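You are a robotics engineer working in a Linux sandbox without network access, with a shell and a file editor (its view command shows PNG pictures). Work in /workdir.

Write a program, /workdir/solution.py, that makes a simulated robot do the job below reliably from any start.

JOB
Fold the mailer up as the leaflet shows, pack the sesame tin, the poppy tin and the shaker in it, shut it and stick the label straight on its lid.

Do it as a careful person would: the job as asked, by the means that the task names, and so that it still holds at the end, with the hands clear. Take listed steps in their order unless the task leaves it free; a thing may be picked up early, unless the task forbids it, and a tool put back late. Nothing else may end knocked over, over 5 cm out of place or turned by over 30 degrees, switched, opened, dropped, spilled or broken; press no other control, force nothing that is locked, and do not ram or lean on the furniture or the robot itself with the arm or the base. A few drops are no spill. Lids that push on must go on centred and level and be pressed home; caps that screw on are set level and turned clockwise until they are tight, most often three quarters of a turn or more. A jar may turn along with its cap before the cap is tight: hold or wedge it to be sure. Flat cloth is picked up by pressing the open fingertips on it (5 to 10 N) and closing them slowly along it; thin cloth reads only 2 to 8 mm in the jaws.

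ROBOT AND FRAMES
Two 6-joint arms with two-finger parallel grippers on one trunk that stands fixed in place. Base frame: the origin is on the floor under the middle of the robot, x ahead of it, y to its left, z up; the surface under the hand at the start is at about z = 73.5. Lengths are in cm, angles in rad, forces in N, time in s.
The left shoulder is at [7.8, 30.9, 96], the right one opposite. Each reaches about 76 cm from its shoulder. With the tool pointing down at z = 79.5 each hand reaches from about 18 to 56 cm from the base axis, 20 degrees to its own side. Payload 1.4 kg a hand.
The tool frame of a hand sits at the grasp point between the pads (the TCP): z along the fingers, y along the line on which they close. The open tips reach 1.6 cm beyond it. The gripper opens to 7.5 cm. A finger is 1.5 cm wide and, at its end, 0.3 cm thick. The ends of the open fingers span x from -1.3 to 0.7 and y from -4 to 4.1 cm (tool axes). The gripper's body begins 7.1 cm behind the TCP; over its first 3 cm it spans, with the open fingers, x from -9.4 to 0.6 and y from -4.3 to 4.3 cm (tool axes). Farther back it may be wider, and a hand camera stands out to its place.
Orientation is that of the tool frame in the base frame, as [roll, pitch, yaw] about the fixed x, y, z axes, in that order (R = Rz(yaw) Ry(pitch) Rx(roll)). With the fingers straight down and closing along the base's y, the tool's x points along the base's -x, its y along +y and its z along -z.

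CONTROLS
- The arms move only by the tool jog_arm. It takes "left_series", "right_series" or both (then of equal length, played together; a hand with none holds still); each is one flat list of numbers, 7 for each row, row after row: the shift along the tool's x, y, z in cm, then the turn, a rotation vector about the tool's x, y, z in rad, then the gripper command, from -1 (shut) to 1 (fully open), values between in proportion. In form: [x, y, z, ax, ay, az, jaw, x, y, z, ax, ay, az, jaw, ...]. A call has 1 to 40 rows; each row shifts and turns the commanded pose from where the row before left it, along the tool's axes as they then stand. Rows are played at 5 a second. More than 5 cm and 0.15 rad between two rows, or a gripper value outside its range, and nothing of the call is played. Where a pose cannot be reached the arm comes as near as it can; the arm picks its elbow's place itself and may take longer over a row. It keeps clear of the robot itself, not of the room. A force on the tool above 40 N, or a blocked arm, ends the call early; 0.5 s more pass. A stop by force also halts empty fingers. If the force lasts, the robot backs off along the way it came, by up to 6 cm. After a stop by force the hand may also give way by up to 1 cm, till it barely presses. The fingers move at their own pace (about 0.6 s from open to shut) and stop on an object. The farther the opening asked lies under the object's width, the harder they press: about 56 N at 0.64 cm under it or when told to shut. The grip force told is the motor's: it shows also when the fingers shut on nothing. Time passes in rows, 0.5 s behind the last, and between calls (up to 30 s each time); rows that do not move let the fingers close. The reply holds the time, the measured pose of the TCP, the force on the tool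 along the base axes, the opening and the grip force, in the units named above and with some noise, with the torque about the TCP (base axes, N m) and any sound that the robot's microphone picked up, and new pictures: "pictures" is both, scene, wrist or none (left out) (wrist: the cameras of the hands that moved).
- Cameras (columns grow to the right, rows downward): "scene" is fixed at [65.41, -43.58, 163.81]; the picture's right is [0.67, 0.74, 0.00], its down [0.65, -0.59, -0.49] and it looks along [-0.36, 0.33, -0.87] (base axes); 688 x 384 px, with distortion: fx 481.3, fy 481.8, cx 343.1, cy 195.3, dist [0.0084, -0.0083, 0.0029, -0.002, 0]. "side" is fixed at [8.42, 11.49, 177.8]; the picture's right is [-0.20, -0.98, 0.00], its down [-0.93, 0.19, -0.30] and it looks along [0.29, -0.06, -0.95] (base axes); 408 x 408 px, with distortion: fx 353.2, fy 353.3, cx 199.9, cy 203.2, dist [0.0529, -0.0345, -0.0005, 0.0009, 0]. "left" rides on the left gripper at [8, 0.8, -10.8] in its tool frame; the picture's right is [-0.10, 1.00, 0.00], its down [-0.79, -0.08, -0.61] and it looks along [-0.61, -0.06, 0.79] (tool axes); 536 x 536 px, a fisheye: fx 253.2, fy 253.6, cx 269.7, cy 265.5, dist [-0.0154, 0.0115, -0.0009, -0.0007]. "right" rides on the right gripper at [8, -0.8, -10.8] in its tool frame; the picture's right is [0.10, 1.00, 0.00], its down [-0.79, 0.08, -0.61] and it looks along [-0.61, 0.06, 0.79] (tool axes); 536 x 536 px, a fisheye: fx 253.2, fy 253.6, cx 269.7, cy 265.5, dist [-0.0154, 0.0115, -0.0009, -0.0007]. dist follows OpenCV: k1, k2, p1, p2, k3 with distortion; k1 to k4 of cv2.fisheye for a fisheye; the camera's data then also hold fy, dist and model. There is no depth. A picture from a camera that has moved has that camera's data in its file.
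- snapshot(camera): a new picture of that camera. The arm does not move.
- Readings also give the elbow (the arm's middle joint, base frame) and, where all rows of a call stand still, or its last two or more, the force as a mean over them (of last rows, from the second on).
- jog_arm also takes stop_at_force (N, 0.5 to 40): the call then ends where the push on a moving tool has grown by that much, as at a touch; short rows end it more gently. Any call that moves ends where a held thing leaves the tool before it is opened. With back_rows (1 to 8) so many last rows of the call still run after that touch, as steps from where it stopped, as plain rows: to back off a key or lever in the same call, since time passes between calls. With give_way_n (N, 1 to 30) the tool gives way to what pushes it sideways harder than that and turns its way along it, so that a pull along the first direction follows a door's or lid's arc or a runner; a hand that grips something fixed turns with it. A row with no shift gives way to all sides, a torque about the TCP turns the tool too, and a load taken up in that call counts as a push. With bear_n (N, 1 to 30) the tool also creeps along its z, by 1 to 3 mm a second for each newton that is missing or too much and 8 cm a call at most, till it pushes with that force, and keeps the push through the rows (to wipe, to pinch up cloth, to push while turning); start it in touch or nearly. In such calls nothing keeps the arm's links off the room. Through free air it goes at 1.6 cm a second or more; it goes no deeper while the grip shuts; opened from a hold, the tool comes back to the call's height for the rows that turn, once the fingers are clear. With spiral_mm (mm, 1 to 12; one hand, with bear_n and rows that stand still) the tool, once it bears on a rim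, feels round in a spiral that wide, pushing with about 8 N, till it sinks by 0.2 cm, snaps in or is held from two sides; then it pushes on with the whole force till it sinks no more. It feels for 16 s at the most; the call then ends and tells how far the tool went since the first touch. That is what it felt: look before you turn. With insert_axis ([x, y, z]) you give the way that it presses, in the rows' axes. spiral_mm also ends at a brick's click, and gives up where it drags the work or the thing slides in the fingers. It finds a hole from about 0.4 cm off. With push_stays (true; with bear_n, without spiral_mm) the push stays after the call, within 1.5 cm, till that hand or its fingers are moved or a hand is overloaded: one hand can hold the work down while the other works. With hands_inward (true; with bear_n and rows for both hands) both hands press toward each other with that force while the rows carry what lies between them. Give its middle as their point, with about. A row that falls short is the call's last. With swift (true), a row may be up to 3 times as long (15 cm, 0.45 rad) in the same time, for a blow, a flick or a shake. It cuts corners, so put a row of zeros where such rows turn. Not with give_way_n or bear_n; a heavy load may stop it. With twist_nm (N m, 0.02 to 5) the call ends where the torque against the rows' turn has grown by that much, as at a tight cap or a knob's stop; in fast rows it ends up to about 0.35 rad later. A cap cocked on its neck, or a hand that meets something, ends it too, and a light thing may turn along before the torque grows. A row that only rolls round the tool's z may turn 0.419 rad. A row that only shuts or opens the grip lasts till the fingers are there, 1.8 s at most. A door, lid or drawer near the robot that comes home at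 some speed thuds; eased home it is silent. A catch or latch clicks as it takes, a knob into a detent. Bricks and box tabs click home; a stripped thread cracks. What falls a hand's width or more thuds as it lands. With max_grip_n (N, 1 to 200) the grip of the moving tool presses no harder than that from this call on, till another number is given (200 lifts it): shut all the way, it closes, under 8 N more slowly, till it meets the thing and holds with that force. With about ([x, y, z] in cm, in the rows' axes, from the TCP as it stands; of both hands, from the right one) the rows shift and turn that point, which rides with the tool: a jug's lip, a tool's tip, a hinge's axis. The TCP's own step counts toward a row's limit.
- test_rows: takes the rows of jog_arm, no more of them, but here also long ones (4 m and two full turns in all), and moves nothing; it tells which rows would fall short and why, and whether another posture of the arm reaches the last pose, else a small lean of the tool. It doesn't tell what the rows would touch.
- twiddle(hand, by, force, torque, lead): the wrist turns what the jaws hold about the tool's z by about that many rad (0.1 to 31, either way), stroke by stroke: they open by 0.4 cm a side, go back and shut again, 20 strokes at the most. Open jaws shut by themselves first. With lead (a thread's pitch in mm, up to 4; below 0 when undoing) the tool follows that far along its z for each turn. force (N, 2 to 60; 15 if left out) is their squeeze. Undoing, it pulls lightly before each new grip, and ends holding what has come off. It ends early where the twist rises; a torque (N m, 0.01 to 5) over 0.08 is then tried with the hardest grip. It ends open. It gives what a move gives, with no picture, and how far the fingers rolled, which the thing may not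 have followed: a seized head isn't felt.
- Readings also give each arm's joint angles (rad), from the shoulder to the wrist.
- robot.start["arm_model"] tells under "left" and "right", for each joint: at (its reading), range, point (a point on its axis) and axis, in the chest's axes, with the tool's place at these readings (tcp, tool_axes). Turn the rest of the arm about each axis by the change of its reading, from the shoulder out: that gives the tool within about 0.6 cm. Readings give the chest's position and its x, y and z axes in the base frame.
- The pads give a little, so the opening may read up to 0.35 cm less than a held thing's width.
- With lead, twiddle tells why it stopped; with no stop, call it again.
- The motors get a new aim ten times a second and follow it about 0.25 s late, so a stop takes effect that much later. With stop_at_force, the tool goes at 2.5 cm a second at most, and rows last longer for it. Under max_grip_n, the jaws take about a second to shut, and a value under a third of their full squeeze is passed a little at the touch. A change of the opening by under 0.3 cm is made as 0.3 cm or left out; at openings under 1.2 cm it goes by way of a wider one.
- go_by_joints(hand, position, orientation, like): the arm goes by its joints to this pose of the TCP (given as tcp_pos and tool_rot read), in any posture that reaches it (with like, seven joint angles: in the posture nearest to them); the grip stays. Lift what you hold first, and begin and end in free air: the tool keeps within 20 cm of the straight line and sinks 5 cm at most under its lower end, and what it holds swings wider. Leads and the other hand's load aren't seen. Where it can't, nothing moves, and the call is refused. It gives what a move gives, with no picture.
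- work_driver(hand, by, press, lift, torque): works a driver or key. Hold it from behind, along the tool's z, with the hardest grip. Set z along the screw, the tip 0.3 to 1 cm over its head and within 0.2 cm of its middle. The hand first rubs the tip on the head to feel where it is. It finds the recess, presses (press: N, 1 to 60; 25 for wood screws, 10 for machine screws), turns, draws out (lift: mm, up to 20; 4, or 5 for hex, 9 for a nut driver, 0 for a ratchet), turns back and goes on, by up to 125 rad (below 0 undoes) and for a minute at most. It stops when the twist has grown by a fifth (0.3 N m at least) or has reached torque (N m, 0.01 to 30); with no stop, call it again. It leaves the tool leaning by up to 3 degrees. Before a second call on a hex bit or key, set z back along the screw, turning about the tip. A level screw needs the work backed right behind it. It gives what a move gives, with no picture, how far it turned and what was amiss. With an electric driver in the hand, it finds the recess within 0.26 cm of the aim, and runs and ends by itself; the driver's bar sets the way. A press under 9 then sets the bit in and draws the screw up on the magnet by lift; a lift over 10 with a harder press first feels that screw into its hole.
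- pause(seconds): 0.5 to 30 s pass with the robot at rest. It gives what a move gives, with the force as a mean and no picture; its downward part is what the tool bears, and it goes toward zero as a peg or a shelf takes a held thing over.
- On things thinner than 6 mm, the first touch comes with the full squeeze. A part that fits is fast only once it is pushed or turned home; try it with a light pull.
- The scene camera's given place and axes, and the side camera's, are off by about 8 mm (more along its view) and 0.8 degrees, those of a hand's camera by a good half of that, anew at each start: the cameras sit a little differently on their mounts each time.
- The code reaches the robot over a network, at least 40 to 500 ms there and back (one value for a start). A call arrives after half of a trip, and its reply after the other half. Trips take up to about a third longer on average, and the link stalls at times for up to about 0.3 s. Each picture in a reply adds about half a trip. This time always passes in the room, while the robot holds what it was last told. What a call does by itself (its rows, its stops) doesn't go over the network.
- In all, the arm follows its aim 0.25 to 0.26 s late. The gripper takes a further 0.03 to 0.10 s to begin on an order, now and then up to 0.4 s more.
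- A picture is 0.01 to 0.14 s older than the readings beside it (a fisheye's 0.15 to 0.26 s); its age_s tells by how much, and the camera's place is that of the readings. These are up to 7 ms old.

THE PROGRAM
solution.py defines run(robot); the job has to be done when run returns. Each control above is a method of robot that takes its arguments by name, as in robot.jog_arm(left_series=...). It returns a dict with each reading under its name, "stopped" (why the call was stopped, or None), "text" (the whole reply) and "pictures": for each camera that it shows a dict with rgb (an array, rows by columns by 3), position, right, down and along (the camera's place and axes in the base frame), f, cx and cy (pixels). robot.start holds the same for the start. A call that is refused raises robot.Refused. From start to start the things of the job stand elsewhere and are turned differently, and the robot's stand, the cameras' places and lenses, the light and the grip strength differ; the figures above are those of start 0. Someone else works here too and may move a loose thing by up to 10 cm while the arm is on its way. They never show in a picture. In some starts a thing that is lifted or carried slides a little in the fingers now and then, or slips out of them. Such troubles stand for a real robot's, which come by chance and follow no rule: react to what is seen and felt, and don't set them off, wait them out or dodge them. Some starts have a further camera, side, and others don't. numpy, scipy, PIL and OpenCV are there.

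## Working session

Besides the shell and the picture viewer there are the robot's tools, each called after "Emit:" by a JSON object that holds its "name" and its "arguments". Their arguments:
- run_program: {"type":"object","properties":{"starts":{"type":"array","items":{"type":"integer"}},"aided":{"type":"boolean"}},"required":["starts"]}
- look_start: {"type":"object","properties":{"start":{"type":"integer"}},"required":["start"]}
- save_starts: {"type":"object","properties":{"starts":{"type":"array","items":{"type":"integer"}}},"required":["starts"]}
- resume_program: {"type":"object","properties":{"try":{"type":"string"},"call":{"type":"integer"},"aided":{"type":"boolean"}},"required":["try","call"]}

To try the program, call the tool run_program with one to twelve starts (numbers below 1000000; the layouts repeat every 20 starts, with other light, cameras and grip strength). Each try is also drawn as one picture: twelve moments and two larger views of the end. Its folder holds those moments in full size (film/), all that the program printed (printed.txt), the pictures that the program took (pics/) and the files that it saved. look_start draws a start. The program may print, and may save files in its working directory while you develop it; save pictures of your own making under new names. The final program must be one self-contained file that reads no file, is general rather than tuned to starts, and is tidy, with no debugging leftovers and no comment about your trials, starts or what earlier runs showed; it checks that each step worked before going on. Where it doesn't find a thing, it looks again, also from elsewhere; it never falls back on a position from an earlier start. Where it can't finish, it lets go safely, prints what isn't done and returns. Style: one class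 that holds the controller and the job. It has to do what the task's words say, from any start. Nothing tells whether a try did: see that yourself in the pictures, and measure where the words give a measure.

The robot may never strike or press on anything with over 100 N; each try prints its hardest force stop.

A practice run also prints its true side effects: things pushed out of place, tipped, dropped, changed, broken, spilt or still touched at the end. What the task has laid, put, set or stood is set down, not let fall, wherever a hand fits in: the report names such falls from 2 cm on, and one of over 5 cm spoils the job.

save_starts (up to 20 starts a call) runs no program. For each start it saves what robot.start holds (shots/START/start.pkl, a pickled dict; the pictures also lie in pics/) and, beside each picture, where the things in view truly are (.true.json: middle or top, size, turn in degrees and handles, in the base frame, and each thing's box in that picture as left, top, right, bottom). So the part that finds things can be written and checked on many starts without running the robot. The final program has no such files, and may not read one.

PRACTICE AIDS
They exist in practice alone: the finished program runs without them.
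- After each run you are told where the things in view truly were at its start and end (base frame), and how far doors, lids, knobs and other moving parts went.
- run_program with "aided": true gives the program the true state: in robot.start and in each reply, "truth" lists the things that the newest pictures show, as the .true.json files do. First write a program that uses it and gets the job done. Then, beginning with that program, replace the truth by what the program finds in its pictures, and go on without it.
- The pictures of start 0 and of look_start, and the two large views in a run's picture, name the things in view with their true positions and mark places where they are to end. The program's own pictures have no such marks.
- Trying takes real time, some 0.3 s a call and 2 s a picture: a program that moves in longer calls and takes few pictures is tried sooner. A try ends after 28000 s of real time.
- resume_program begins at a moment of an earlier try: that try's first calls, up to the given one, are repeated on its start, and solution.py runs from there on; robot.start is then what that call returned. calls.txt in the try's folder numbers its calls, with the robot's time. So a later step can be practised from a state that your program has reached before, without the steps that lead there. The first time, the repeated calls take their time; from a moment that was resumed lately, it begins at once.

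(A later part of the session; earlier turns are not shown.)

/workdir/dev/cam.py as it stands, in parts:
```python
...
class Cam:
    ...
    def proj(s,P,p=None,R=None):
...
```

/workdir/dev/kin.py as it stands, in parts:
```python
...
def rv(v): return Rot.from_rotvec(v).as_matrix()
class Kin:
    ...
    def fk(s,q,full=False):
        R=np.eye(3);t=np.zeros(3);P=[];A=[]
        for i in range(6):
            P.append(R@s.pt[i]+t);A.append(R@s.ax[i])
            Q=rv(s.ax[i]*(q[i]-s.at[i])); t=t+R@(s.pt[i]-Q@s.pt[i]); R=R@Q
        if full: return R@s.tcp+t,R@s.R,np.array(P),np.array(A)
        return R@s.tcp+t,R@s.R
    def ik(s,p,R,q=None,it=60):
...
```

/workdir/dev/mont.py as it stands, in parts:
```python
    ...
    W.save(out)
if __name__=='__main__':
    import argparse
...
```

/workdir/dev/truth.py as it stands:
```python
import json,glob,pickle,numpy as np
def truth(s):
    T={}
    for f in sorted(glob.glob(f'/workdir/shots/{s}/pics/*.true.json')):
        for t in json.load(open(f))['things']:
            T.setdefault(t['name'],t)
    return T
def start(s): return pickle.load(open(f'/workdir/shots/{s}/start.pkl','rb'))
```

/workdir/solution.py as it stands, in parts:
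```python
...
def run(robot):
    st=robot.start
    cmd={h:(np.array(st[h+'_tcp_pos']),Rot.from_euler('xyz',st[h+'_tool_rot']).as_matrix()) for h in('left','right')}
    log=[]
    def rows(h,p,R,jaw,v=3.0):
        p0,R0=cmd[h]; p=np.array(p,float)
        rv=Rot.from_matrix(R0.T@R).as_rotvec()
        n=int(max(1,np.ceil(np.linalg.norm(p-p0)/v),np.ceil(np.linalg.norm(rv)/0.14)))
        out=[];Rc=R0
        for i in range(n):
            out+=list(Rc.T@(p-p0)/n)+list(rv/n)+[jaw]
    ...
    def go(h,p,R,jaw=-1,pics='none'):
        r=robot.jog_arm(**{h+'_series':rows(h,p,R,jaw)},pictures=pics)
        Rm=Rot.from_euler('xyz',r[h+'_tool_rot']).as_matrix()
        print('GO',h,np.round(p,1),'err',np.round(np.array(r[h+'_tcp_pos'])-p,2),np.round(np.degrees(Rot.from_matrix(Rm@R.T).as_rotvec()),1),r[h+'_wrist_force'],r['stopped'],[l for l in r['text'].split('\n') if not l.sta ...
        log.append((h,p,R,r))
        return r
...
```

```bash
cd /workdir/runs; ls . *5; cut -c1-250 *start5/printed.txt | head -30
```

```text
.:
002_start0
003_start16
003_start5

003_start5:
cal.pkl
calls.txt
film
film.png
pics
printed.txt
solution.py
GO left [28 45 98] err [ 0.03  0.1  -0.12] [0.4 0.  0.1] [-1.6, -1.1, -1.4] None []
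GO right [40.3 -1.8 93. ] err [ 0.1  -0.08  0.14] [ 0.8 -0.3  0.2] [-2.8, -3.0, -0.6] None []
GO right [ 41.5 -16.6  85.2] err [-0.01 -0.15 -0.24] [-0.7  0.3  0. ] [2.5, 0.6, -0.2] None []
GO right [47.2 -3.6 88.4] err [ 0.1  -0.01  0.18] [ 0.5 -0.  -0. ] [0.7, -1.0, 0.6] None []
GO right [ 38.2 -12.7  86.4] err [ 0.21  0.06 -0.33] [-0.2 -0.  -0.1] [2.7, 2.1, -0.3] None []
GO right [36.  -0.1 90. ] err [ 0.11 -0.07 -0.23] [-0.5  0.3  0.1] [1.9, 1.4, -0.4] None []
GO right [43.  -0.  90.7] err [0.01 0.2  0.22] [0.5 0.1 0.1] [-0.7, -0.5, 0.2] None []
GO right [ 35.  -13.5  89.5] err [ 0.05  0.27 -0.3 ] [ 0.4  0.6 -0.2] [2.0, 1.7, 0.2] None []
GO right [35.7  4.2 90.8] err [ 0.1  -0.16 -0.27] [-0.4  0.2  0.1] [0.8, 0.5, 0.4] None []
GO right [37.2  6.  89.2] err [-0.09 -0.2   0.04] [0.3 0.4 0.4] [-1.6, -2.2, -0.4] None []
GO right [36.2 -9.1 90.4] err [-0.02  0.17 -0.39] [ 0.4  0.2 -0.2] [-0.8, -0.3, 0.1] None []
GO right [48.4 -3.9 88.7] err [-0.04  0.11 -0.11] [0.4 0.4 0.8] [1.9, 0.5, 0.9] None []
GO right [ 47.2 -15.1  89.3] err [ 0.13  0.23 -0.21] [ 0.2  0.4 -0. ] [1.9, 1.4, -0.1] None []
GO right [34.2 -9.  87. ] err [ 0.22 -0.16 -0.11] [ 0.1  0.1 -0.4] [1.1, 0.7, 0.0] None []
GO right [47.9 -9.  90.5] err [0.09 0.19 0.24] [ 0.4 -0.1  0.4] [-1.1, -1.1, -0.8] None []
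GO right [50.2  0.4 86.1] err [0.04 0.09 0.4 ] [ 0.2 -0.2  0.2] [0.0, -0.4, 0.4] None []
GO right [44.9  3.1 87. ] err [-0.03 -0.03 -0.47] [-0.1  0.8 -0.3] [1.7, 0.8, -0.4] None []
GO right [ 42.9 -14.   89.8] err [ 0.11  0.11 -0.3 ] [ 0.5  0.  -0.1] [2.9, 1.1, -0.3] None []
GO right [34.3  1.3 86.3] err [ 0.06 -0.42  0.01] [-0.1 -0.1  0.1] [-1.4, -1.7, 0.3] None []
GO right [44.7 -5.8 84.6] err [0.09 0.29 0.07] [ 0.7 -0.  -0. ] [-3.4, -2.5, -1.2] None []
GO right [ 41.4 -12.6  86.4] err [ 0.06  0.09 -0.21] [-0.5 -0.1 -0.3] [2.2, 1.5, 0.3] None []
GO right [35.7 -3.2 85.9] err [ 0.12 -0.23  0.12] [ 0.  -0.2 -0.2] [-2.3, -1.4, -0.1] None []
GO right [ 43.6 -10.4  88.2] err [ 0.03  0.08 -0.34] [0.2 0.5 0.6] [1.2, -0.1, 0.0] None []
GO right [ 35.9 -17.5  90.1] err [ 0.08 -0.05 -0.33] [0.2 0.6 0. ] [2.1, -0.7, -0.3] None []
GO right [ 40.3 -16.8  95. ] err [0.11 0.08 0.01] [ 0.2 -0.3  0.5] [-2.2, -1.5, -1.0] None []
GO right [ 28 -45  98] err [-0.12 -0.41 -0.34] [-0.6  0.6  0. ] [-1.6, 0.2, -0.4] None []
GO left [40.3 -1.8 93. ] err [-0.73  2.88  0.43] [-0.5 -0.4  0. ] [-1.7, 1.5, 0.6] None ['left hand out of reach, approached as far as the arm can: row 17 (row 17: joint 4 at its end (1 is at the shoulder); short by 3.0 cm and 0.0 rad)']
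GO left [39.2  2.3 84.1] err [-0.79  2.86 -0.04] [-0.   0.1  0.3] [2.1, -1.7, -0.3] None []
GO left [50.3 -3.5 90.8] err [-0.82  2.98  0.33] [-0.7 -0.5  0.2] [-3.3, 3.1, -1.0] None []
GO left [38.8  8.5 84.2] err [-0.88  2.74 -0.22] [ 0.1 -0.1 -0.2] [1.1, -1.2, -0.9] None []
```

```bash
cd /workdir/dev; cat > fitflat.py <<'E'
from cam import *
from scipy.optimize import least_squares
from scipy.ndimage import map_coordinates, gaussian_filter
Z=73.78
# half outline: (u,v) segments with the card on the left when v>0 walking...
SEG=[((-11.4,1.6),(-11.4,10.0)),((-11.2,10.9),(-11.2,13.0)),((-11.05,13.7),(-9.95,15.5)),((-9.4,15.8),(-6.6,15.8)),
((-5.4,17.6),(-5.2,22.6)),((-1.6,23.0),(1.6,23.0)),((5.2,22.6),(5.4,17.6)),((6.6,15.8),(9.4,15.8)),((9.95,15.5),(11.05,13.7)),
((17.8,14.7),(19.8,14.7)),((20.25,14.3),(21.6,10.3)),((22.9,9.3),(25.6,9.2)),((27.7,7.0),(27.7,0.0)),
((-3.9,10.05),(-2.1,10.05)),((2.1,10.05),(3.9,10.05)),((-2.1,10.55),(-3.9,10.55)),((3.9,10.55),(2.1,10.55))]
def samples(SEG,step=0.4):
    P=[];N=[];I=[];T=[]
    for i,(a,b) in enumerate(SEG):
        a=np.array(a);b=np.array(b);L=np.linalg.norm(b-a);d=(b-a)/L;n=np.array([-d[1],d[0]])
        for t in np.linspace(0,1,int(L/step)+2):
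            for s in(1,-1): P.append([*(a+t*(b-a))*[1,s],0]);N.append([*n*[1,s],0]);I.append(i);T.append(t)
    return map(np.array,(P,N,I,T))
def pink(rgb):
    f=gaussian_filter(rgb.astype('f4'),(0.6,0.6,0)); return (f[...,0]-0.5*f[...,1]-0.5*f[...,2]), f.mean(2)
def edges(c,p,R,P,N,w,img):
    g,lum=img
    a=c.proj(P,p,R);T=np.c_[-N[:,1],N[:,0],N[:,2]];t=c.proj(P+0.05*T,p,R)-a;t/=np.linalg.norm(t,axis=1)[:,None]
    n=np.c_[-t[:,1],t[:,0]];n*=np.sign(np.sum(n*(c.proj(P+0.05*N,p,R)-a),1))[:,None]
    s=np.arange(-w-2,w+2.01,0.5);X=a[:,None]+s[None,:,None]*n[:,None]
    v=map_coordinates(g,[X[...,1],X[...,0]],order=1,cval=0);l=map_coordinates(lum,[X[...,1],X[...,0]],order=1,cval=0)
    d=v[:,:-6]-v[:,6:]; k=np.argmax(d,1);r=np.arange(len(k));kk=np.clip(k,1,d.shape[1]-2)
    y0,y1,y2=d[r,kk-1],d[r,kk],d[r,kk+1];off=s[kk+3]+0.5*np.clip(0.5*(y0-y2)/(y0-2*y1+y2-1e-9),-1,1)
    ok=(k==kk)&(y1>0.25*l[r,kk])&(l[r,kk+6]>0.55*l[r,kk])&(l[r,kk]>30)
    return a+off[:,None]*n,n,ok
def fit(c,p,R,P,N,ws=(30,20,12,6,3,2)):
    img=pink(c.rgb)
    for w in ws:
        Q=P.copy(); Q[:,2]-=0.28*(np.sum((p-P)*N,1)>0)*SIDE
        m,n,ok=edges(c,p,R,Q,N,w,img)
        def res(x): return np.sum((c.proj(Q[ok],p+x[:3],Rot.from_rotvec(x[3:]/30).as_matrix()@R)-m[ok])*n[ok],1)
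        x=least_squares(lambda x:np.r_[res(x),x*(0.02*w)],np.zeros(6),loss='cauchy',f_scale=w/5).x
        r=res(x);p=p+x[:3];R=Rot.from_rotvec(x[3:]/30).as_matrix()@R
    return p,R,m,n,ok,r,Q
SIDE=0.5
def frame(log):
    c=[t for t in log[0][3]['truth'] if t['name']=='mailer'][0]
    loc={'mailer left inner wall':(0,20.16),'mailer right inner wall':(0,-20.16),'mailer lid':(16.95,0),'mailer left wall top':(0,16.97),'mailer right wall top':(0,-16.97),'mailer left outer wall':(0,13.75),'mailer right outer wall':(0,-13.75),'mailer front wall':(-8.54,0),'mailer back wall':(8.55,0),'mailer':(0,0)}
    T={t['name']:t for l in log for t in l[3]['truth']}
    A=np.array([complex(*loc[k]) for k in loc if k in T]);B=np.array([complex(*T[k]['centre'][:2]) for k in loc if k in T])
    a=np.angle(np.sum((B-B.mean())*np.conj(A-A.mean())));o=B.mean()-A.mean()*np.exp(1j*a)
    return np.array([o.real,o.imag,Z]),Rot.from_euler('z',a).as_matrix()
if __name__=='__main__':
    import pickle
    np.set_printoptions(precision=2,suppress=True,linewidth=200)
    P,N,I,T=samples(SEG); out=[]
    for s in(5,16):
        st,log=pickle.load(open(f'/workdir/runs/003_start{s}/cal.pkl','rb'));o,B=frame(log)
        for h,pc,Rc,r in log:
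            if h not in r['pictures']: continue
            c=Cam(r['pictures'][h]);p,R,m,n,ok,res,Q=fit(c,B.T@(c.p-o),B.T@c.R,P,N)
            Rt=Rot.from_euler('xyz',r[h+'_tool_rot']).as_matrix();pt=np.array(r[h+'_tcp_pos'])
            dR=B@R@c.R.T; ptrue=o+B@p+dR@(pt-c.p)
            if s==16: print(s,h[0],ok.sum(),'%.2f'%np.median(abs(res)),'dtcp',ptrue-pt,'drot',np.degrees(Rot.from_matrix(dR).as_rotvec()),'tool',np.degrees(Rt.T@Rot.from_matrix(dR).as_rotvec()))
            c.rgb=None;c.d=None
            out.append(dict(s=s,h=h,c=c,p=p,R=R,m=m,n=n,ok=ok,o=o,B=B,q=np.array(r[h+'_joint angles'])[[0,1,3,4,5,6]],pt=pt,Rt=Rt,res=np.median(abs(res)),F=r.get(h+'_mean force')))
    pickle.dump(out,open('flat.pkl','wb'))
E
python3 fitflat.py
```

```text
16 r 227 0.20 dtcp [-0.03  0.88  0.51] drot [-0.05 -0.76  0.04] tool [ 0.05 -0.76 -0.05]
16 r 165 0.18 dtcp [-0.62 -0.11  0.59] drot [ 0.39 -0.21  0.15] tool [ 0.22 -0.38 -0.13]
16 r 136 0.17 dtcp [0.11 0.62 0.47] drot [-0.11 -0.5   0.01] tool [-0.12 -0.5   0.02]
16 r 154 0.19 dtcp [-0.23  0.67  0.49] drot [ 0.35 -0.83 -0.03] tool [ 0.1  -0.89  0.12]
16 r 179 0.19 dtcp [-0.    0.34  0.78] drot [ 0.31 -0.94 -0.05] tool [-0.21 -0.91 -0.35]
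16 r 120 0.16 dtcp [-0.08 -0.18  0.48] drot [-0.   -0.15 -0.05] tool [ 0.15 -0.05 -0.01]
16 r 171 0.21 dtcp [-0.35  0.26  0.57] drot [ 0.2  -0.36  0.26] tool [-0.   -0.33 -0.35]
16 r 175 0.18 dtcp [-0.31  0.25  0.7 ] drot [ 0.58 -0.68 -0.04] tool [ 0.47 -0.74 -0.15]
16 r 112 0.17 dtcp [-0.4  -0.39  0.36] drot [-0.18 -0.1   0.35] tool [-0.06  0.15 -0.37]
16 r 135 0.13 dtcp [-0.59 -0.08  0.18] drot [-0.17 -0.17  0.41] tool [ 0.01 -0.   -0.47]
16 r 173 0.25 dtcp [-0.6   0.06  0.49] drot [ 0.4  -0.2   0.07] tool [ 0.24 -0.38 -0.06]
16 r 127 0.20 dtcp [-0.17  0.62  0.75] drot [-0.44 -0.54  0.07] tool [ 0.12 -0.59 -0.35]
16 r 124 0.15 dtcp [-0.3   0.84  0.37] drot [ 0.26 -0.7   0.42] tool [-0.39 -0.75 -0.11]
16 r 186 0.15 dtcp [-0.6  -0.06  0.51] drot [ 0.11 -0.47  0.04] tool [ 0.34 -0.31 -0.14]
16 r 151 0.21 dtcp [-0.33  0.82  0.36] drot [ 0.2  -0.46  0.28] tool [-0.14 -0.54 -0.11]
16 r 146 0.19 dtcp [0.15 0.53 0.61] drot [-0.36 -0.67  0.06] tool [ 0.11 -0.72 -0.23]
16 r 136 0.14 dtcp [-0.39  0.48  0.25] drot [-0.25 -0.46 -0.07] tool [ 0.41 -0.32 -0.06]
16 r 171 0.16 dtcp [-0.32  0.67  0.46] drot [ 0.45 -0.65  0.17] tool [-0.26 -0.76 -0.04]
16 r 143 0.32 dtcp [-0.22  0.54  0.13] drot [ 0.4  -0.52 -0.18] tool [-0.05 -0.56  0.38]
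16 r 171 0.16 dtcp [-0.74  0.15  0.38] drot [ 0.29 -0.21  0.38] tool [ 0.01 -0.44 -0.27]
16 r 114 0.19 dtcp [ 0.05 -0.26  0.48] drot [ 0.74 -0.67 -0.09] tool [ 0.53 -0.79 -0.32]
16 r 163 0.19 dtcp [-0.2   0.31  0.74] drot [ 0.35 -0.84  0.07] tool [-0.2  -0.81 -0.38]
16 r 173 0.16 dtcp [-0.54  0.18  0.28] drot [ 0.19 -0.62  0.36] tool [-0.04 -0.68 -0.29]
16 l 231 0.19 dtcp [ 0.42  0.5  -0.04] drot [ 2.35 -0.47  8.61] tool [-2.33 -0.6  -8.61]
16 l 142 0.11 dtcp [-0.21  0.54 -0.24] drot [-0.82  1.3   8.39] tool [-2.24  1.19 -8.14]
16 l 175 0.20 dtcp [0.06 0.68 0.02] drot [ 1.53 -0.16  8.5 ] tool [-2.35  0.52 -8.3 ]
16 l 140 0.13 dtcp [-0.11  0.55 -0.13] drot [-0.98  2.05  8.27] tool [-2.28  0.21 -8.27]
16 l 189 0.18 dtcp [-0.03  1.02  0.02] drot [0.4  0.74 8.77] tool [-1.55  1.47 -8.54]
16 l 167 0.13 dtcp [ 0.25  0.9  -0.02] drot [4.21 0.08 8.04] tool [-2.18  1.15 -8.74]
16 l 166 0.17 dtcp [ 0.27  1.03 -0.15] drot [3.24 0.14 8.42] tool [-2.33  0.71 -8.69]
16 l 138 0.12 dtcp [ 0.15  0.91 -0.26] drot [3.57 2.9  7.66] tool [-1.99  1.36 -8.61]
16 l 166 0.20 dtcp [ 0.29  0.58 -0.01] drot [4.49 1.86 7.59] tool [-2.45  0.18 -8.68]
16 l 67 0.08 dtcp [ 3.01 13.28  3.76] drot [-7.66 10.32 -3.66] tool [11.55 -5.3   4.17]
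16 l 134 0.18 dtcp [ 0.18  0.55 -0.15] drot [0.09 2.78 8.3 ] tool [-2.32 -0.25 -8.44]
16 l 176 0.17 dtcp [ 0.07  1.09 -0.34] drot [-2.36  1.8   7.94] tool [-1.23  1.16 -8.3 ]
16 l 178 0.19 dtcp [ 0.2   0.97 -0.1 ] drot [ 0.44 -0.8   8.61] tool [-2.23  0.18 -8.37]
16 l 143 0.17 dtcp [-0.04  0.96 -0.25] drot [1.3  1.73 8.41] tool [-1.07  1.87 -8.41]
16 l 193 0.26 dtcp [ 0.47  0.84 -0.37] drot [2.22 2.77 8.36] tool [-2.12 -1.46 -8.71]
16 l 175 0.18 dtcp [ 0.47  0.43 -0.  ] drot [ 1.59 -3.31  8.2 ] tool [-2.26 -0.85 -8.66]
16 l 176 0.16 dtcp [ 0.23  0.97 -0.16] drot [ 0.56 -0.53  8.63] tool [-2.39  0.28 -8.32]
16 l 187 0.15 dtcp [0.03 1.01 0.03] drot [3.23 0.87 8.15] tool [-1.09  1.84 -8.55]
16 l 163 0.16 dtcp [ 0.15  1.03 -0.17] drot [3.74 2.39 8.04] tool [-2.21  1.03 -8.85]
16 l 142 0.18 dtcp [ 0.09  0.99 -0.42] drot [-0.44  3.31  8.11] tool [-1.39  1.6  -8.51]
16 l 184 0.16 dtcp [ 0.2   1.05 -0.13] drot [ 0.06 -1.26  8.44] tool [-2.04  0.51 -8.27]
16 l 193 0.15 dtcp [-0.21  1.   -0.37] drot [-1.92  3.04  7.83] tool [-0.79  1.46 -8.46]
16 l 173 0.15 dtcp [ 0.29  0.82 -0.02] drot [4.38 0.81 8.15] tool [-2.43  0.94 -8.92]
```

```bash
cd /workdir/dev; cat > ba.py <<'E'
from fitflat import *
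from kin import *
import pickle
np.set_printoptions(precision=2,suppress=True,linewidth=200)
D=[d for d in pickle.load(open('flat.pkl','rb')) if d['ok'].sum()>100 and d['res']<0.35]
P,N,I,T=samples(SEG)
# alternate: outline offsets (2 per segment + side-face term) and poses; solved jointly by Gauss-Newton
ns=len(SEG);x=np.zeros(2*ns+2)
def pts(d,x,p):
    Q=P+N*(x[2*I]*(1-T)+x[2*I+1]*T)[:,None]; Q[:,2]-=(0.14+x[-2])*(np.sum((p-P)*N,1)>0); return Q
def res(d,x,y):
    p=d['p']+y[:3];ok=d['ok'];return np.sum((d['c'].proj(pts(d,x,d['p'])[ok],p,rv(y[3:]/30)@d['R'])-d['m'][ok])*d['n'][ok],1)+x[-1]
for it in range(4):
    n=len(x);H=np.zeros((n+6*len(D),)*2);g=np.zeros(len(H));allr=[]
    for k,d in enumerate(D):
        r=res(d,x,np.zeros(6));Jm=np.array([(res(d,x+e*1e-3,np.zeros(6))-r)/1e-3 for e in np.eye(n)]+[(res(d,x,e*1e-3)-r)/1e-3 for e in np.eye(6)]).T
        w=1/(1+(r/0.3)**2);ix=np.r_[np.arange(n),n+6*k+np.arange(6)];H[np.ix_(ix,ix)]+=Jm.T@(w[:,None]*Jm);g[ix]+=Jm.T@(w*r);allr+=list(r)
    pr=np.ones(n)*1.;pr[[0,1,10,11]]=1e5
    H[:n,:n]+=np.diag(pr);g[:n]+=pr*x
    s=-np.linalg.solve(H,g);x+=s[:n]
    for k,d in enumerate(D): y=s[n+6*k:n+6*k+6];d['p']=d['p']+y[:3];d['R']=rv(y[3:]/30)@d['R']
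    print(np.median(np.abs(allr)))
for i,(a,b) in enumerate(SEG):
    n=N[I==i][0][:2];print(np.array(a)+n*x[2*i],np.array(b)+n*x[2*i+1])
print(x[-2:])
pickle.dump(D,open('flat2.pkl','wb'))
E
python3 ba.py; cat > kc.py <<'E'
from cam import *
from kin import *
from truth import start
from scipy.optimize import least_squares
import pickle
np.set_printoptions(precision=2,suppress=True,linewidth=200)
D=pickle.load(open('flat2.pkl','rb'))
def grav(k,q):
    p,R,P,A=k.fk(q,True)
    ms=[(1,(P[1]+P[2])/2,1.24),(2,(P[2]+P[3])/2,0.85),(3,P[4],0.46),(4,P[5],0.35),(5,p+R@[-4.4,0,-9],0.6)]
    return np.array([sum(np.cross(c-P[j],[0,0,-9.81*m])@A[j]/100 for i,c,m in ms if i>=j) for j in range(6)])
for s in(5,16):
  for h in('right','left'):
    k=Kin(start(s),h);E=[d for d in D if d['s']==s and d['h']==h]
    for d in E: d['g']=grav(k,d['q']);d['f0']=k.fk(d['q'])
    def res(x,mode):
        o=[]
        for d in E:
            dq=x[:6].copy()
            if mode>0: dq[1:]+=x[12:17]*d['g'][1:]
            if mode>1: dq[4:]+=x[17:19]*np.tanh(d['g'][4:]/0.02)
            p,R=k.fk(d['q']+np.radians(dq));p0,R0=d['f0'];c=d['c']
            pc=p+R@(R0.T@(c.p-p0)+x[6:9]);Rc=R@rv(np.radians(x[9:12]))@R0.T@c.R
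            Rm=d['B']@d['R'];pm=d['o']+d['B']@d['p'];t=c.R.T@(p0-c.p)
            o.append(np.r_[pc+Rc@t-pm-Rm@t,np.degrees(R0.T@Rot.from_matrix(Rc@Rm.T).as_rotvec())*0.3])
        return np.array(o)
    for mode in(0,1,2):
        x=least_squares(lambda x:np.r_[res(x,mode).ravel(),x*0.005,x[6:12]*0.1],np.zeros(19),loss='soft_l1',f_scale=0.2).x
        print(s,h,mode,len(E),'rms',res(x,mode).std(0)/[1,1,1,.3,.3,.3],'dq',x[:6],'cam',x[6:12],'g',x[12:])
E
python3 kc.py
```

```text
0.1775617154648747
0.08907106980688342
0.08399525517284834
0.08332893049844702
[-11.4   1.6] [-11.4  10. ]
[-11.18  10.9 ] [-11.04  13.  ]
[-10.86  13.58] [-9.82 15.42]
[-9.4 15.8] [-6.6 15.8]
[-5.31 17.6 ] [-5.06 22.59]
[-1.6 23. ] [ 1.6 23. ]
[ 5.24 22.6 ] [ 5.5 17.6]
[ 6.6  15.81] [ 9.4  15.82]
[ 9.97 15.51] [11.   13.67]
[17.8 14.7] [19.8  14.69]
[20.37 14.34] [21.78 10.36]
[22.9   9.33] [25.6   9.32]
[27.86  7.  ] [27.86  0.  ]
[-3.9   9.96] [-2.1   9.94]
[2.1  9.97] [3.9  9.98]
[-2.1  10.42] [-3.9  10.43]
[ 3.9  10.42] [ 2.1  10.42]
[-0.09 -0.2 ]
5 right 0 23 rms [0.1  0.15 0.11 0.23 0.22 0.15] dq [-0.6   0.94 -0.42  0.35 -0.25 -0.24] cam [ 0.19 -0.19 -0.47 -0.09  0.12  0.01] g [0. 0. 0. 0. 0. 0. 0.]
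5 right 1 23 rms [0.08 0.15 0.08 0.21 0.16 0.15] dq [-0.63  1.21 -2.44  0.65 -0.15 -0.24] cam [ 0.22 -0.15 -0.24 -0.22  0.05 -0.01] g [-0.04  0.34  0.46  0.73  0.27  0.    0.  ]
5 right 2 23 rms [0.08 0.15 0.08 0.21 0.16 0.15] dq [-0.63  1.21 -2.42  0.63 -0.15 -0.23] cam [ 0.22 -0.15 -0.25 -0.21  0.06 -0.01] g [-0.04  0.34  0.45  0.42  0.19  0.04  9.66]
5 left 0 23 rms [0.1  0.07 0.07 0.22 0.19 0.15] dq [-0.14  0.3   0.24 -0.37  0.79  3.81] cam [ 0.13  0.21  0.44 -0.2  -0.3  -0.09] g [0. 0. 0. 0. 0. 0. 0.]
5 left 1 23 rms [0.08 0.07 0.07 0.16 0.15 0.18] dq [-0.18 -0.53  0.12 -0.26  0.73  3.78] cam [ 0.12  0.21  0.69 -0.14 -0.28 -0.08] g [0.05 0.02 0.49 1.15 0.49 0.   0.  ]
5 left 2 23 rms [0.08 0.06 0.07 0.14 0.15 0.17] dq [-0.19 -0.54  0.09 -0.28  0.73  3.79] cam [ 0.11  0.21  0.69 -0.13 -0.27 -0.08] g [ 0.05  0.03  0.5   2.42  0.15 -0.2   7.96]
16 right 0 23 rms [0.09 0.1  0.11 0.17 0.29 0.21] dq [ 0.1   0.09  0.32 -0.8   0.26  0.12] cam [ 0.14  0.59 -0.68  0.06 -0.28 -0.15] g [0. 0. 0. 0. 0. 0. 0.]
16 right 1 23 rms [0.1  0.09 0.1  0.16 0.18 0.21] dq [ 0.1  -0.28 -0.46 -0.67  0.39  0.14] cam [ 0.16  0.6  -0.48 -0.1  -0.31 -0.16] g [0.02 0.11 0.64 0.5  0.51 0.   0.  ]
16 right 2 23 rms [0.1  0.09 0.1  0.16 0.18 0.2 ] dq [ 0.1  -0.28 -0.47 -0.65  0.39  0.19] cam [ 0.16  0.6  -0.47 -0.1  -0.31 -0.16] g [ 0.02  0.11  0.64  0.39  0.33  0.02 18.15]
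16 left 0 22 rms [0.13 0.14 0.07 0.23 0.22 0.18] dq [-0.41  0.41  0.22  0.32  1.96  7.91] cam [ 0.06  0.34 -0.28 -0.3  -0.15 -0.12] g [0. 0. 0. 0. 0. 0. 0.]
16 left 1 22 rms [0.11 0.14 0.07 0.17 0.23 0.18] dq [-0.43  0.02 -0.83  0.43  1.91  7.91] cam [ 0.03  0.33 -0.1  -0.3  -0.12 -0.11] g [0.01 0.22 0.23 0.97 0.31 0.   0.  ]
16 left 2 22 rms [0.11 0.14 0.07 0.18 0.22 0.17] dq [-0.45 -0.01 -0.88  0.49  1.91  7.93] cam [ 0.04  0.32 -0.09 -0.27 -0.12 -0.11] g [ 0.02  0.22  0.22  2.62  0.12 -0.24  6.  ]
```

```bash
cd /workdir/dev; pip list 2>/dev/null | head -30; which gcc g++ cc; cat > fr.py <<'E'
from kin import *
import pickle
np.set_printoptions(precision=2,suppress=True,linewidth=200)
st,log=pickle.load(open('/workdir/runs/003_start16/cal.pkl','rb'))
for H in('right','left'):
    k=Kin(st,H);last=k.at;E=[];T=[]
    for h,p,R,r in log:
        if h!=H: continue
        q0=np.array(r[h+'_joint angles'])[J]
        qc,e=k.ik(np.array(p,float),R,q0);q,e=k.ik(np.array(r[h+'_tcp_pos']),Rot.from_euler('xyz',r[h+'_tool_rot']).as_matrix(),q0)
        p0,R0,P,A=k.fk(q,True);tau=np.cross(A,p0-P)@r[h+'_wrist_force']/100+A@r[h+'_ft_torque']
        if H=='left': print('mrad',np.round((qc-q0)*1000),'dir',np.round(qc-last,1),'tau',tau,'dq',np.round(np.abs(q-q0).max()*1000))
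        last=qc;E.append(qc-q0);T.append(tau)
    E=np.array(E);T=np.array(T);print('kp',np.sum(E*T,0)/np.sum(E*E,0),[round(np.corrcoef(E[:,j],T[:,j])[0,1],2) for j in range(6)],'mean',E.mean(0)*1000,'sd',E.std(0)*1000)
E
python3 fr.py
```

```text
kp [-16.9    8.2  -43.36  20.82   0.9   -3.69] [np.float64(-0.35), np.float64(0.29), np.float64(-0.45), np.float64(0.26), np.float64(0.09), np.float64(-0.39)] mean [ 1.83 -2.46  2.94  0.75  1.99  1.87] sd [3.49 7.77 6.11 5.96 6.65 4.37]
mrad [ 1.  6. -3.  7.  2.  0.] dir [-0.7 -0.2  0.1  0.1  0.  -0.7] tau [-0.1   0.41  0.83  0.3  -0.01  0.03] dq 1.0
mrad [ 5.  6.  3. -1. 14.  5.] dir [ 1.3  0.7 -0.9  0.2  0.   1.3] tau [ 0.34  0.64  1.14  0.97 -0.12 -0.14] dq 4.0
mrad [ -4. -18.  23. -20.  -6.  -4.] dir [-0.  -0.1  0.3 -0.7  0.1 -0.9] tau [-0.22 -0.7  -1.31 -1.02  0.1  -0.04] dq 3.0
mrad [ -6. -13.  12. -10. -10.  -0.] dir [-0.1 -0.3  0.7 -0.  -0.1  0.2] tau [ 0.2  -0.26 -0.89 -0.66 -0.06  0.03] dq 2.0
mrad [ -3. -13.  14. -16.  -4.   6.] dir [-0.1 -0.1 -0.  -0.3 -0.1  0.2] tau [ 0.19 -0.48 -1.55 -1.02 -0.05  0.14] dq 2.0
mrad [  2. -11.  11.   2.   0.  -3.] dir [ 0.2 -0.4  0.4  0.2  0.  -0.9] tau [-0.14 -0.23 -0.7  -0.46  0.05 -0.07] dq 1.0
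mrad [ 1.  1.  4. -2. -6. -1.] dir [ 0.1  0.7 -0.7  0.4 -0.3  0.2] tau [0.1  0.38 0.77 0.5  0.04 0.02] dq 2.0
mrad [ 3. -1.  6. -3.  4.  2.] dir [ 0.1  0.  -0.  -0.1  0.1  0.4] tau [-0.18 -0.4  -0.65 -0.38  0.01 -0.05] dq 3.0
mrad [ -1.  -5.  19. -12.  -9.  -1.] dir [-0.   0.  -0.2  0.  -0.2 -0.2] tau [ 0.49  0.73  1.15  0.78 -0.06  0.07] dq 2.0
mrad [-3.  4. 15. -4.  2.  1.] dir [-0.3  0.   0.2  0.1  0.1  0.3] tau [-0.36 -0.07 -0.03  0.02  0.14 -0.06] dq 2.0
mrad [ 2. -7.  1. -3.  3.  2.] dir [ 0.3  0.  -0.1  0.1  0.  -0.8] tau [-0.03  0.67  0.55  0.11  0.07  0.03] dq 2.0
mrad [ -2. -10.   9.  -8.   3.   5.] dir [-0.3 -0.2  0.4 -0.7  0.2  1.4] tau [ 0.03 -0.04 -0.65 -0.52 -0.04  0.08] dq 3.0
mrad [  2. -11.   8.  -6.   1.  -1.] dir [ 0.3 -0.2  0.4 -0.4  0.2 -1.2] tau [ 0.2  -0.36 -0.85 -0.46 -0.09 -0.06] dq 2.0
mrad [ 6.  8. -4.  4. -5. 10.] dir [ 0.1  0.1 -0.5  0.8  0.   0.7] tau [-0.41  0.17  0.64  0.49  0.16 -0.07] dq 1.0
mrad [ 1. -1.  5. -3. -4. -0.] dir [-0.   0.2 -0.3 -0.1 -0.3 -1. ] tau [-0.01  0.18  0.66  0.54 -0.02  0.13] dq 1.0
mrad [ -0. -16.  17. -17.  -4.   7.] dir [-0.  -0.1  0.1 -0.1 -0.   2. ] tau [-0.2  -0.23 -0.69 -0.5   0.06  0.05] dq 2.0
mrad [ 4. -4. 11.  1.  3.  1.] dir [ 0.   0.1 -0.3  0.6  0.5 -0.5] tau [ 0.02 -0.14 -0.38 -0.36 -0.05  0.07] dq 2.0
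mrad [  1. -18.  25. -21.  -5.  -3.] dir [ 0.1 -0.1  0.2 -0.5 -0.2 -0.5] tau [-0.25 -0.05 -0.48 -0.44  0.14  0.01] dq 1.0
mrad [ -3. -13.  14.   1.  -3.  -5.] dir [-0.3 -0.2  0.4 -0.  -0.4 -1.2] tau [-0.   -0.18 -0.72 -0.54  0.02 -0.07] dq 1.0
mrad [ 6.  5.  2. -9. -1.  9.] dir [ 0.   0.1 -0.1 -0.1 -0.2  0.7] tau [-0.15  0.08  0.17  0.14  0.07  0.01] dq 2.0
mrad [  5.   5.   1. -11.   2.  -2.] dir [ 0.1  0.2 -0.4 -0.2  0.3 -0.2] tau [-0.46  0.1   0.77  0.71  0.12  0.07] dq 2.0
mrad [  7. -16.  22. -10.   7.  12.] dir [ 0.1 -0.2  0.3  0.3  0.3  0.5] tau [-0.01 -0.26 -0.8  -0.61 -0.   -0.03] dq 1.0
mrad [-3. -8.  8. -9. -9. -4.] dir [-0.4 -0.3  0.6 -0.7 -0.3 -0.9] tau [ 0.16  0.3  -0.13 -0.17 -0.07  0.  ] dq 2.0
mrad [ 1.  4.  4. -2. -6. -1.] dir [ 0.2  0.5 -0.8  0.9 -0.2  0.8] tau [-0.02 -0.01  0.65  0.61  0.04 -0.  ] dq 2.0
mrad [-4. -8.  1.  2.  2.  6.] dir [-0.3 -0.2  0.   0.2  0.3  0.6] tau [ 0.04  0.42  0.04 -0.3  -0.01 -0.03] dq 1.0
kp [-17.26  14.74 -30.89  24.42  -2.93   0.16] [np.float64(-0.25), np.float64(0.52), np.float64(-0.59), np.float64(0.4), np.float64(-0.17), np.float64(-0.01)] mean [ 0.74 -5.39  9.18 -5.98 -1.11  1.53] sd [3.49 8.3  7.77 7.26 5.36 4.54]which: no gcc in (/usr/local/sbin:/usr/local/bin:/usr/sbin:/usr/bin:/sbin:/bin)
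which: no g++ in (/usr/local/sbin:/usr/local/bin:/usr/sbin:/usr/bin:/sbin:/bin)
which: no cc in (/usr/local/sbin:/usr/local/bin:/usr/sbin:/usr/bin:/sbin:/bin)
```

```bash
cd /workdir/dev; cat > lib0.py <<'E'
import numpy as np, pickle, cv2
from scipy.spatial.transform import Rotation as Rot
np.set_printoptions(precision=2,suppress=True,linewidth=220)
HANDS=('left','right'); SIGN={'left':1,'right':-1}
def rot(v): return cv2.Rodrigues(np.asarray(v,float))[0]
def rvec(R): return Rot.from_matrix(R).as_rotvec()
def pose(p=(0,0,0),R=np.eye(3)):
    T=np.eye(4);T[:3,:3]=R;T[:3,3]=p;return T
def inv(T): return pose(-T[:3,:3].T@T[:3,3],T[:3,:3].T)
def apply(T,P): return np.asarray(P,float)@T[:3,:3].T+T[:3,3]
def Rx(d): return rot([np.radians(d),0,0])
def Ry(d): return rot([0,np.radians(d),0])
def Rz(d): return rot([0,0,np.radians(d)])
DOWN=np.diag([-1.,1,-1]); T0=np.array([[0,0,1.],[0,1,0],[-1,0,0]])
LIM=np.array([[-2.583,3.019],[-1.535,2.059],[0.035,3.054],[-1.535,1.535],[0.035,3.106],[-2.059,2.059]])
def fk(h,q):
    s=SIGN[h];R1=rot([0,0,-s*q[0]]);R2=R1@rot([0,q[1],0]);R3=R2@rot([0,q[2]-np.pi/2,0]);R4=R3@rot([0,q[3],0])
    R=R4@rot([0,0,s*(q[4]-np.pi/2)])@rot([-s*q[5],0,0])@T0
    return pose(np.array([6,30*s,96])+R1@[2,0,0]+R2@[0,0,26.4]+R3@[24.5,0,6]+R4@[7.4,0,0]+R@[4.4,0,16.63],R)
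def ik(h,T):
    s=SIGN[h];W=T[:3,3]-T[:3,:3]@[4.4,0,16.63]-[6,30*s,96];a=np.arctan2(W[1],W[0])
    M=rot([0,0,-a])@T[:3,:3]@T0.T
    b=np.arctan2(-M[2,0],M[0,0]);c=np.arcsin(np.clip(M[1,0],-1,1));d=np.arctan2(-M[1,2],M[1,1])
    x=np.hypot(W[0],W[1])-2-7.4*np.cos(b);z=W[2]+7.4*np.sin(b);L=np.hypot(24.5,6);r=np.hypot(x,z)
    ce=(r*r-26.4**2-L*L)/(2*26.4*L);e=np.arccos(np.clip(ce,-1,1))
    q1=np.arctan2(x,z)-np.arctan2(L*np.sin(e),26.4+L*np.cos(e));q2=e+np.arctan2(6,24.5)
    q=np.array([-s*a,q1,q2,b-q1-q2+np.pi/2,s*c+np.pi/2,-s*d])
    return q,min(np.min(q-LIM[:,0]),np.min(LIM[:,1]-q),(26.4+L-r)/10)
def grav(h,q):
    s=SIGN[h];R2=rot([0,q[1],0]);R3=R2@rot([0,q[2]-np.pi/2,0]);R4=R3@rot([0,q[3],0]);R5=R4@rot([0,0,s*(q[4]-np.pi/2)]);R=R5@rot([-s*q[5],0,0])@T0
    P1=np.zeros(3);P2=R2@[0,0,26.4];P3=P2+R3@[24.5,0,6];W=P3+R4@[7.4,0,0]
    P=[P1,P1,P2,P3,W,W];y=np.array([0,1.,0]);A=[0*y,y,y,y,s*R4[:,2],-s*R5[:,0]]
    ms=[(1,P2/2,1.24),(2,(P2+P3)/2,0.85),(3,W+R4@[0,0,3.95],0.46),(4,W+R5@[3.5,0,0],0.35),(5,W+R@[0,0,7.6],0.6)]
    return np.array([sum(np.cross(c-P[j],[0,0,-9.81*m])@A[j]/100 for i,c,m in ms if i>=j) for j in range(6)])
def mix(A,B,t,c=np.zeros(3)):
    R=A[:3,:3]@rot(t*rvec(A[:3,:3].T@B[:3,:3]));return pose((1-t)*apply(A,c)+t*apply(B,c)-R@c,R)
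TIP=np.array([0,0,1.6])
class Dev:
    def __init__(s,robot,cal=None,frame=None):
        s.robot=robot;s.r=robot.start;s.cal=cal or {h:np.zeros(17) for h in HANDS};s.B=frame if frame is not None else np.eye(4)
        s.cmd={h:s.read(h) for h in HANDS};s.jaw={h:(s.r[h+'_width'] if s.r[h+'_grasp_force']<5 else 0) for h in HANDS};s.aim={h:s.true(h) for h in HANDS}
        s.n=0;s.f=open('log.txt','w');s.keep=[]
    def log(s,*a): print(*a,file=s.f,flush=True)
    def read(s,h): return pose(s.r[h+'_tcp_pos'],Rot.from_euler('xyz',s.r[h+'_tool_rot']).as_matrix())
    def dq(s,h,q): x=s.cal[h];return np.radians(x[:6]+np.r_[0,x[12:17]]*grav(h,q))
    def totrue(s,h,T): q,_=ik(h,T);return fk(h,q+s.dq(h,q))
    def true(s,h): return s.totrue(h,s.read(h))
    def tocmd(s,h,T):
        q,m=ik(h,T)
        if m<0.03: s.log('  LIMIT',h,q,m)
        return fk(h,q-s.dq(h,q))
    def at(s,p,R,c=TIP): return s.B@pose(np.array(p,float)-R@c,R)
    def path(s,h,way,v):
        out=[];A=s.aim[h];j=s.jaw[h]
        for w in way:
            if np.isscalar(w): j=w;out+=[(A,j)]*3;continue
            n=int(max(1,np.ceil(np.linalg.norm(apply(w,TIP)-apply(A,TIP))/v),np.ceil(np.linalg.norm(rvec(A[:3,:3].T@w[:3,:3]))/0.13)))
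            out+=[(mix(A,w,(i+1)/n,TIP),j) for i in range(n)];A=w
        return out
    def go(s,left=None,right=None,v=3,pics='none',tag='',**kw):
        P={h:s.path(h,w,v) for h,w in(('left',left),('right',right)) if w is not None};n=max(map(len,P.values()))
        for h in P: P[h]+=[P[h][-1]]*(n-len(P[h]))
        for k in range(0,n,40):
            a={}
            for h in P:
                rows=[]
                for T,j in P[h][k:k+40]:
                    C=s.tocmd(h,T);d=inv(s.cmd[h])@C;rows+=[*d[:3,3],*rvec(d[:3,:3]),min(1,j/3.75-1)];s.cmd[h]=C;s.aim[h]=T;s.jaw[h]=j
                a[h+'_series']=[round(float(x),5) for x in rows]
            s.r=s.robot.jog_arm(**a,pictures=pics if k+40>=n else 'none',**kw);s.n+=1
            extra=[l for l in s.r['text'].split('\n') if not l.startswith(('left_','right_','chest','time')) and 'allow' not in l]
            s.log(s.n,tag,'t',s.r['time'],*extra,s.r['stopped'] or '')
            for h in P:
                s.log('   ',h[0],'tip',apply(inv(s.B)@s.true(h),TIP),'aim',apply(inv(s.B)@s.aim[h],TIP),'F',np.array(s.r[h+'_wrist_force']),'w',s.r[h+'_width'])
                if s.r['stopped'] or 'reach' in s.r['text']: s.cmd[h]=s.read(h);s.aim[h]=s.true(h)
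            s.state()
            if s.r['pictures']: s.keep.append((s.n,tag,s.r))
            if s.r['stopped']: break
        return s.r
    def snap(s,c,tag=''):
        r=s.robot.snapshot(camera=c);s.n+=1;s.r={**s.r,**r};s.keep.append((s.n,tag,s.r));s.log(s.n,'snap',c,tag);s.state()
    def state(s):
        T=s.r.get('truth') or []
        short=lambda n:''.join(w[0] for w in n.split()[1:]).upper()
        s.log('      ',*[f"M{t['centre']} {t['yaw']} tilt{t['tilt']}" for t in T if t['name']=='mailer'],*sorted(f"{short(t['name'])}={t['now']:.0f}" for t in T if 'now' in t))
    def save(s): pickle.dump(s.keep,open('keep.pkl','wb'))
CAL16={'right':np.array([0.1,-0.28,-0.46,-0.67,0.39,0.14,0.16,0.6,-0.48,-0.1,-0.31,-0.16,0.02,0.11,0.64,0.5,0.51]),'left':np.array([-0.43,0.02,-0.83,0.43,1.91,7.91,0.03,0.33,-0.1,-0.3,-0.12,-0.11,0.01,0.22,0.23,0.97,0.31])}
E
python3 -c "
from lib0 import *
import fitflat
st,log=pickle.load(open('/workdir/runs/003_start16/cal.pkl','rb'))
o,B=fitflat.frame(log);print(o,np.degrees(rvec(B)))
for h,p,R,r in log[::8]:
    T=pose(r[h+'_tcp_pos'],Rot.from_euler('xyz',r[h+'_tool_rot']).as_matrix());q,m=ik(h,T);print((q-np.array(r[h+'_joint angles'])[[0,1,3,4,5,6]])*1000,m,np.abs(fk(h,q)-T).max())
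"
cat > e1.py <<'E'
def run(robot):
    d=Dev(robot,CAL16,pose([28.3,-1.7,73.5],Rz(1.3)))
    at=d.at
    # gripper shape: left camera looks at the right gripper
    RL=Rz(-90)@Ry(-45)@DOWN
    d.go(left=[at([5,17,22],RL)],right=[at([6,-3,6],DOWN),0],pics='wrist',tag='shape')
    for y in(-60,-20,30,60,90,130):
        d.go(right=[at([6,-3,6],Rz(y)@DOWN)]);d.snap('left','shape')
    d.go(right=[at([6,-3,6],Rz(90)@DOWN),7.5],pics='wrist');d.snap('left','open')
    d.go(right=[at([2,-27,8],Rz(0)@DOWN),0])
    # touch table
    d.go(right=[at([2,-27,1],DOWN)])
    for z in(0.5,0.2,0,-0.3,-0.6,-1.0,-1.5): d.go(right=[at([2,-27,z],DOWN),0],v=0.5,tag='touch')
    d.go(right=[at([2,-27,2],DOWN)])
    RL=Rz(-90)@Ry(-25)@DOWN
    d.go(left=[at([0,2,8],RL),0,at([0,2,1.3],RL)])
    for z in(0.6,0.3,0,-0.5,-1.0): d.go(left=[at([0,2,z],RL),0],v=0.5,tag='hold')
    # scoop the right back ear
    R=Rx(35)@DOWN
    d.go(right=[at([8,-17.5,2],R)]);d.go(right=[at([8,-17.5,0],R)],v=.5,pics='wrist')
    for p in([8,-16,0],[8,-15.5,0.1],[8,-15.2,0.6],[8,-15,1.3],[8,-14,1.6]):
        d.go(right=[at(p,R)],v=.3,pics='wrist',tag='scoop')
    for p in([8,-12.5,2.5],[8,-11,3],[8,-9.5,3],[8,-8,2.5],[8,-7,1.2]):
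        d.go(right=[at(p,R)],v=.7,pics='wrist',tag='fold')
        d.go(right=[at([8,-11,3],R),at([8,-15.5,1.5],R)] if p[1]>-11 else [at([8,-16.5,0.7],R)],v=.7,pics='wrist',tag='free')
    d.r=robot.pause(seconds=15);d.n+=1;d.state();d.snap('right')
    d.save()
E
cat lib0.py e1.py > ../solution.py
```

```text
[28.3  -1.69 73.78] [0.   0.   1.35]
[-0.58  1.54 -0.08  0.53 -1.27  0.03] 0.21847238646395595 7.105427357601002e-15
[ 1.06 -1.6  -0.24 -0.92  0.1   1.19] 0.2999246030489757 7.105427357601002e-15
[-1.03 -0.31  0.16 -1.08 -0.97  0.19] 0.34543121293925766 7.105427357601002e-15
[ 0.58  1.68 -2.08  0.75 -0.66 -0.02] 0.26325462012406153 1.4210854715202004e-14
[-0.62  2.29 -3.27  1.45 -0.33  0.39] 0.5315493542258174 5.551115123125783e-15
[-0.67  0.12  0.08 -0.97  0.57  0.12] 0.7399692681420695 7.105427357601002e-15
[-0.4   0.68 -2.56  2.1   0.85 -0.24] 0.40889653859779407 2.842170943040401e-14
```

Emit:
{"name": "run_program", "arguments": {"starts": [16], "aided": true}}

```text
start 16: the program ran to its end; ended at 96 s after 50 calls; force stops 0; side effects: gift box is still touched; picture: runs/004_start16/film.png
truly, at the start (base frame, cm): mailer middle [28.3, -1.7, 73.6], turned -89.0 degrees; sesame tin middle [66.3, 25.2, 74.7], turned -146.0 degrees; mailer inside top [28.7, -1.7, 73.8], turned -89.0 degrees; poppy tin middle [54.9, 18.0, 74.7], turned -46.0 degrees; shaker middle [45.6, 27.9, 75.2], turned 151.0 degrees; label middle [48.3, -29.9, 81.0], turned -102.0 degrees; mailer left inner wall middle [27.8, 18.5, 73.6], turned to 0.0 degrees (shut 90.0, open 0.0); mailer left wall top middle [27.9, 15.3, 73.6], turned to 0.0 degrees (shut 90.0, open 0.0); mailer left back ear middle [36.4, 11.5, 73.6], turned to 0.0 degrees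 (shut 90.0, open 0.0); mailer left outer wall middle [28.0, 12.1, 73.6], turned to 0.0 degrees (shut 90.0, open 0.0); mailer left lid wing middle [45.0, 10.5, 73.6], turned to 0.0 degrees (shut 90.0, open 0.0); mailer right outer wall middle [28.6, -15.4, 73.6], turned to 0.0 degrees (shut 90.0, open 0.0); mailer right front ear middle [20.2, -14.9, 73.6], turned to -0.0 degrees (shut 90.0, open 0.0); mailer front wall middle [19.8, -1.9, 73.6], turned to -0.0 degrees (shut 90.0, open 0.0); mailer right wall top middle [28.7, -18.7, 73.6], turned to 0.0 degrees (shut 90.0, open 0.0); mailer left front ear middle [19.6, 11.1, 73.6], turned to -0.0 degrees (shut 90.0, open 0.0)
truly, at the end (base frame, cm): mailer middle [28.3, -1.8, 73.6], turned -89.0 degrees; sesame tin middle [66.3, 25.2, 74.7], turned -146.0 degrees; mailer inside top [28.7, -1.7, 73.8], turned -89.0 degrees; poppy tin middle [54.9, 18.0, 74.7], turned -46.0 degrees; shaker middle [45.6, 27.9, 75.2], turned 151.0 degrees; label middle [48.3, -29.9, 81.0], turned -103.0 degrees; mailer right back ear middle [37.0, -14.5, 73.7], turned to 0.0 degrees (shut 90.0, open 0.0); mailer right wall top middle [28.7, -18.7, 73.7], turned to -0.0 degrees (shut 90.0, open 0.0); mailer right outer wall middle [28.6, -15.5, 73.6], turned to 0.0 degrees (shut 90.0, open 0.0); mailer front wall middle [19.8, -2.0, 73.7], turned to 0.0 degrees (shut 90.0, open 0.0); mailer right inner wall middle [28.8, -21.9, 73.7], turned to -0.0 degrees (shut 90.0, open 0.0); mailer back wall middle [36.9, -1.6, 73.6], turned to 0.0 degrees (shut 90.0, open 0.0); mailer right lid wing middle [45.6, -13.2, 73.7], turned to -0.0 degrees (shut 90.0, open 0.0); mailer left outer wall middle [28.0, 12.0, 73.6], turned to 0.0 degrees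 (shut 90.0, open 0.0); mailer left front ear middle [19.6, 11.0, 73.7], turned to 0.0 degrees (shut 90.0, open 0.0); mailer left back ear middle [36.4, 11.4, 73.7], turned to 0.0 degrees (shut 90.0, open 0.0)
truly, parts that move: mailer left inner wall turns from 90 (shut) to 0 (open) degrees: 0 at the start, 0 to 0 on the way, 0 at the end; mailer left wall top turns from 90 (shut) to 0 (open) degrees: 0 at the start, 0 to 0 on the way, -0 at the end; mailer left back ear turns from 90 (shut) to 0 (open) degrees: 0 at the start, 0 to 0 on the way, 0 at the end; mailer left outer wall turns from 90 (shut) to 0 (open) degrees: 0 at the start, 0 to 0 on the way, 0 at the end; mailer left lid wing turns from 90 (shut) to 0 (open) degrees: 0 at the start, 0 to 0 on the way, 0 at the end; mailer right outer wall turns from 90 (shut) to 0 (open) degrees: 0 at the start, 0 to 0 on the way, 0 at the end; mailer right front ear turns from 90 (shut) to 0 (open) degrees: -0 at the start, -0 to -0 on the way, -0 at the end; mailer front wall turns from 90 (shut) to 0 (open) degrees: -0 at the start, -0 to -0 on the way, 0 at the end
```

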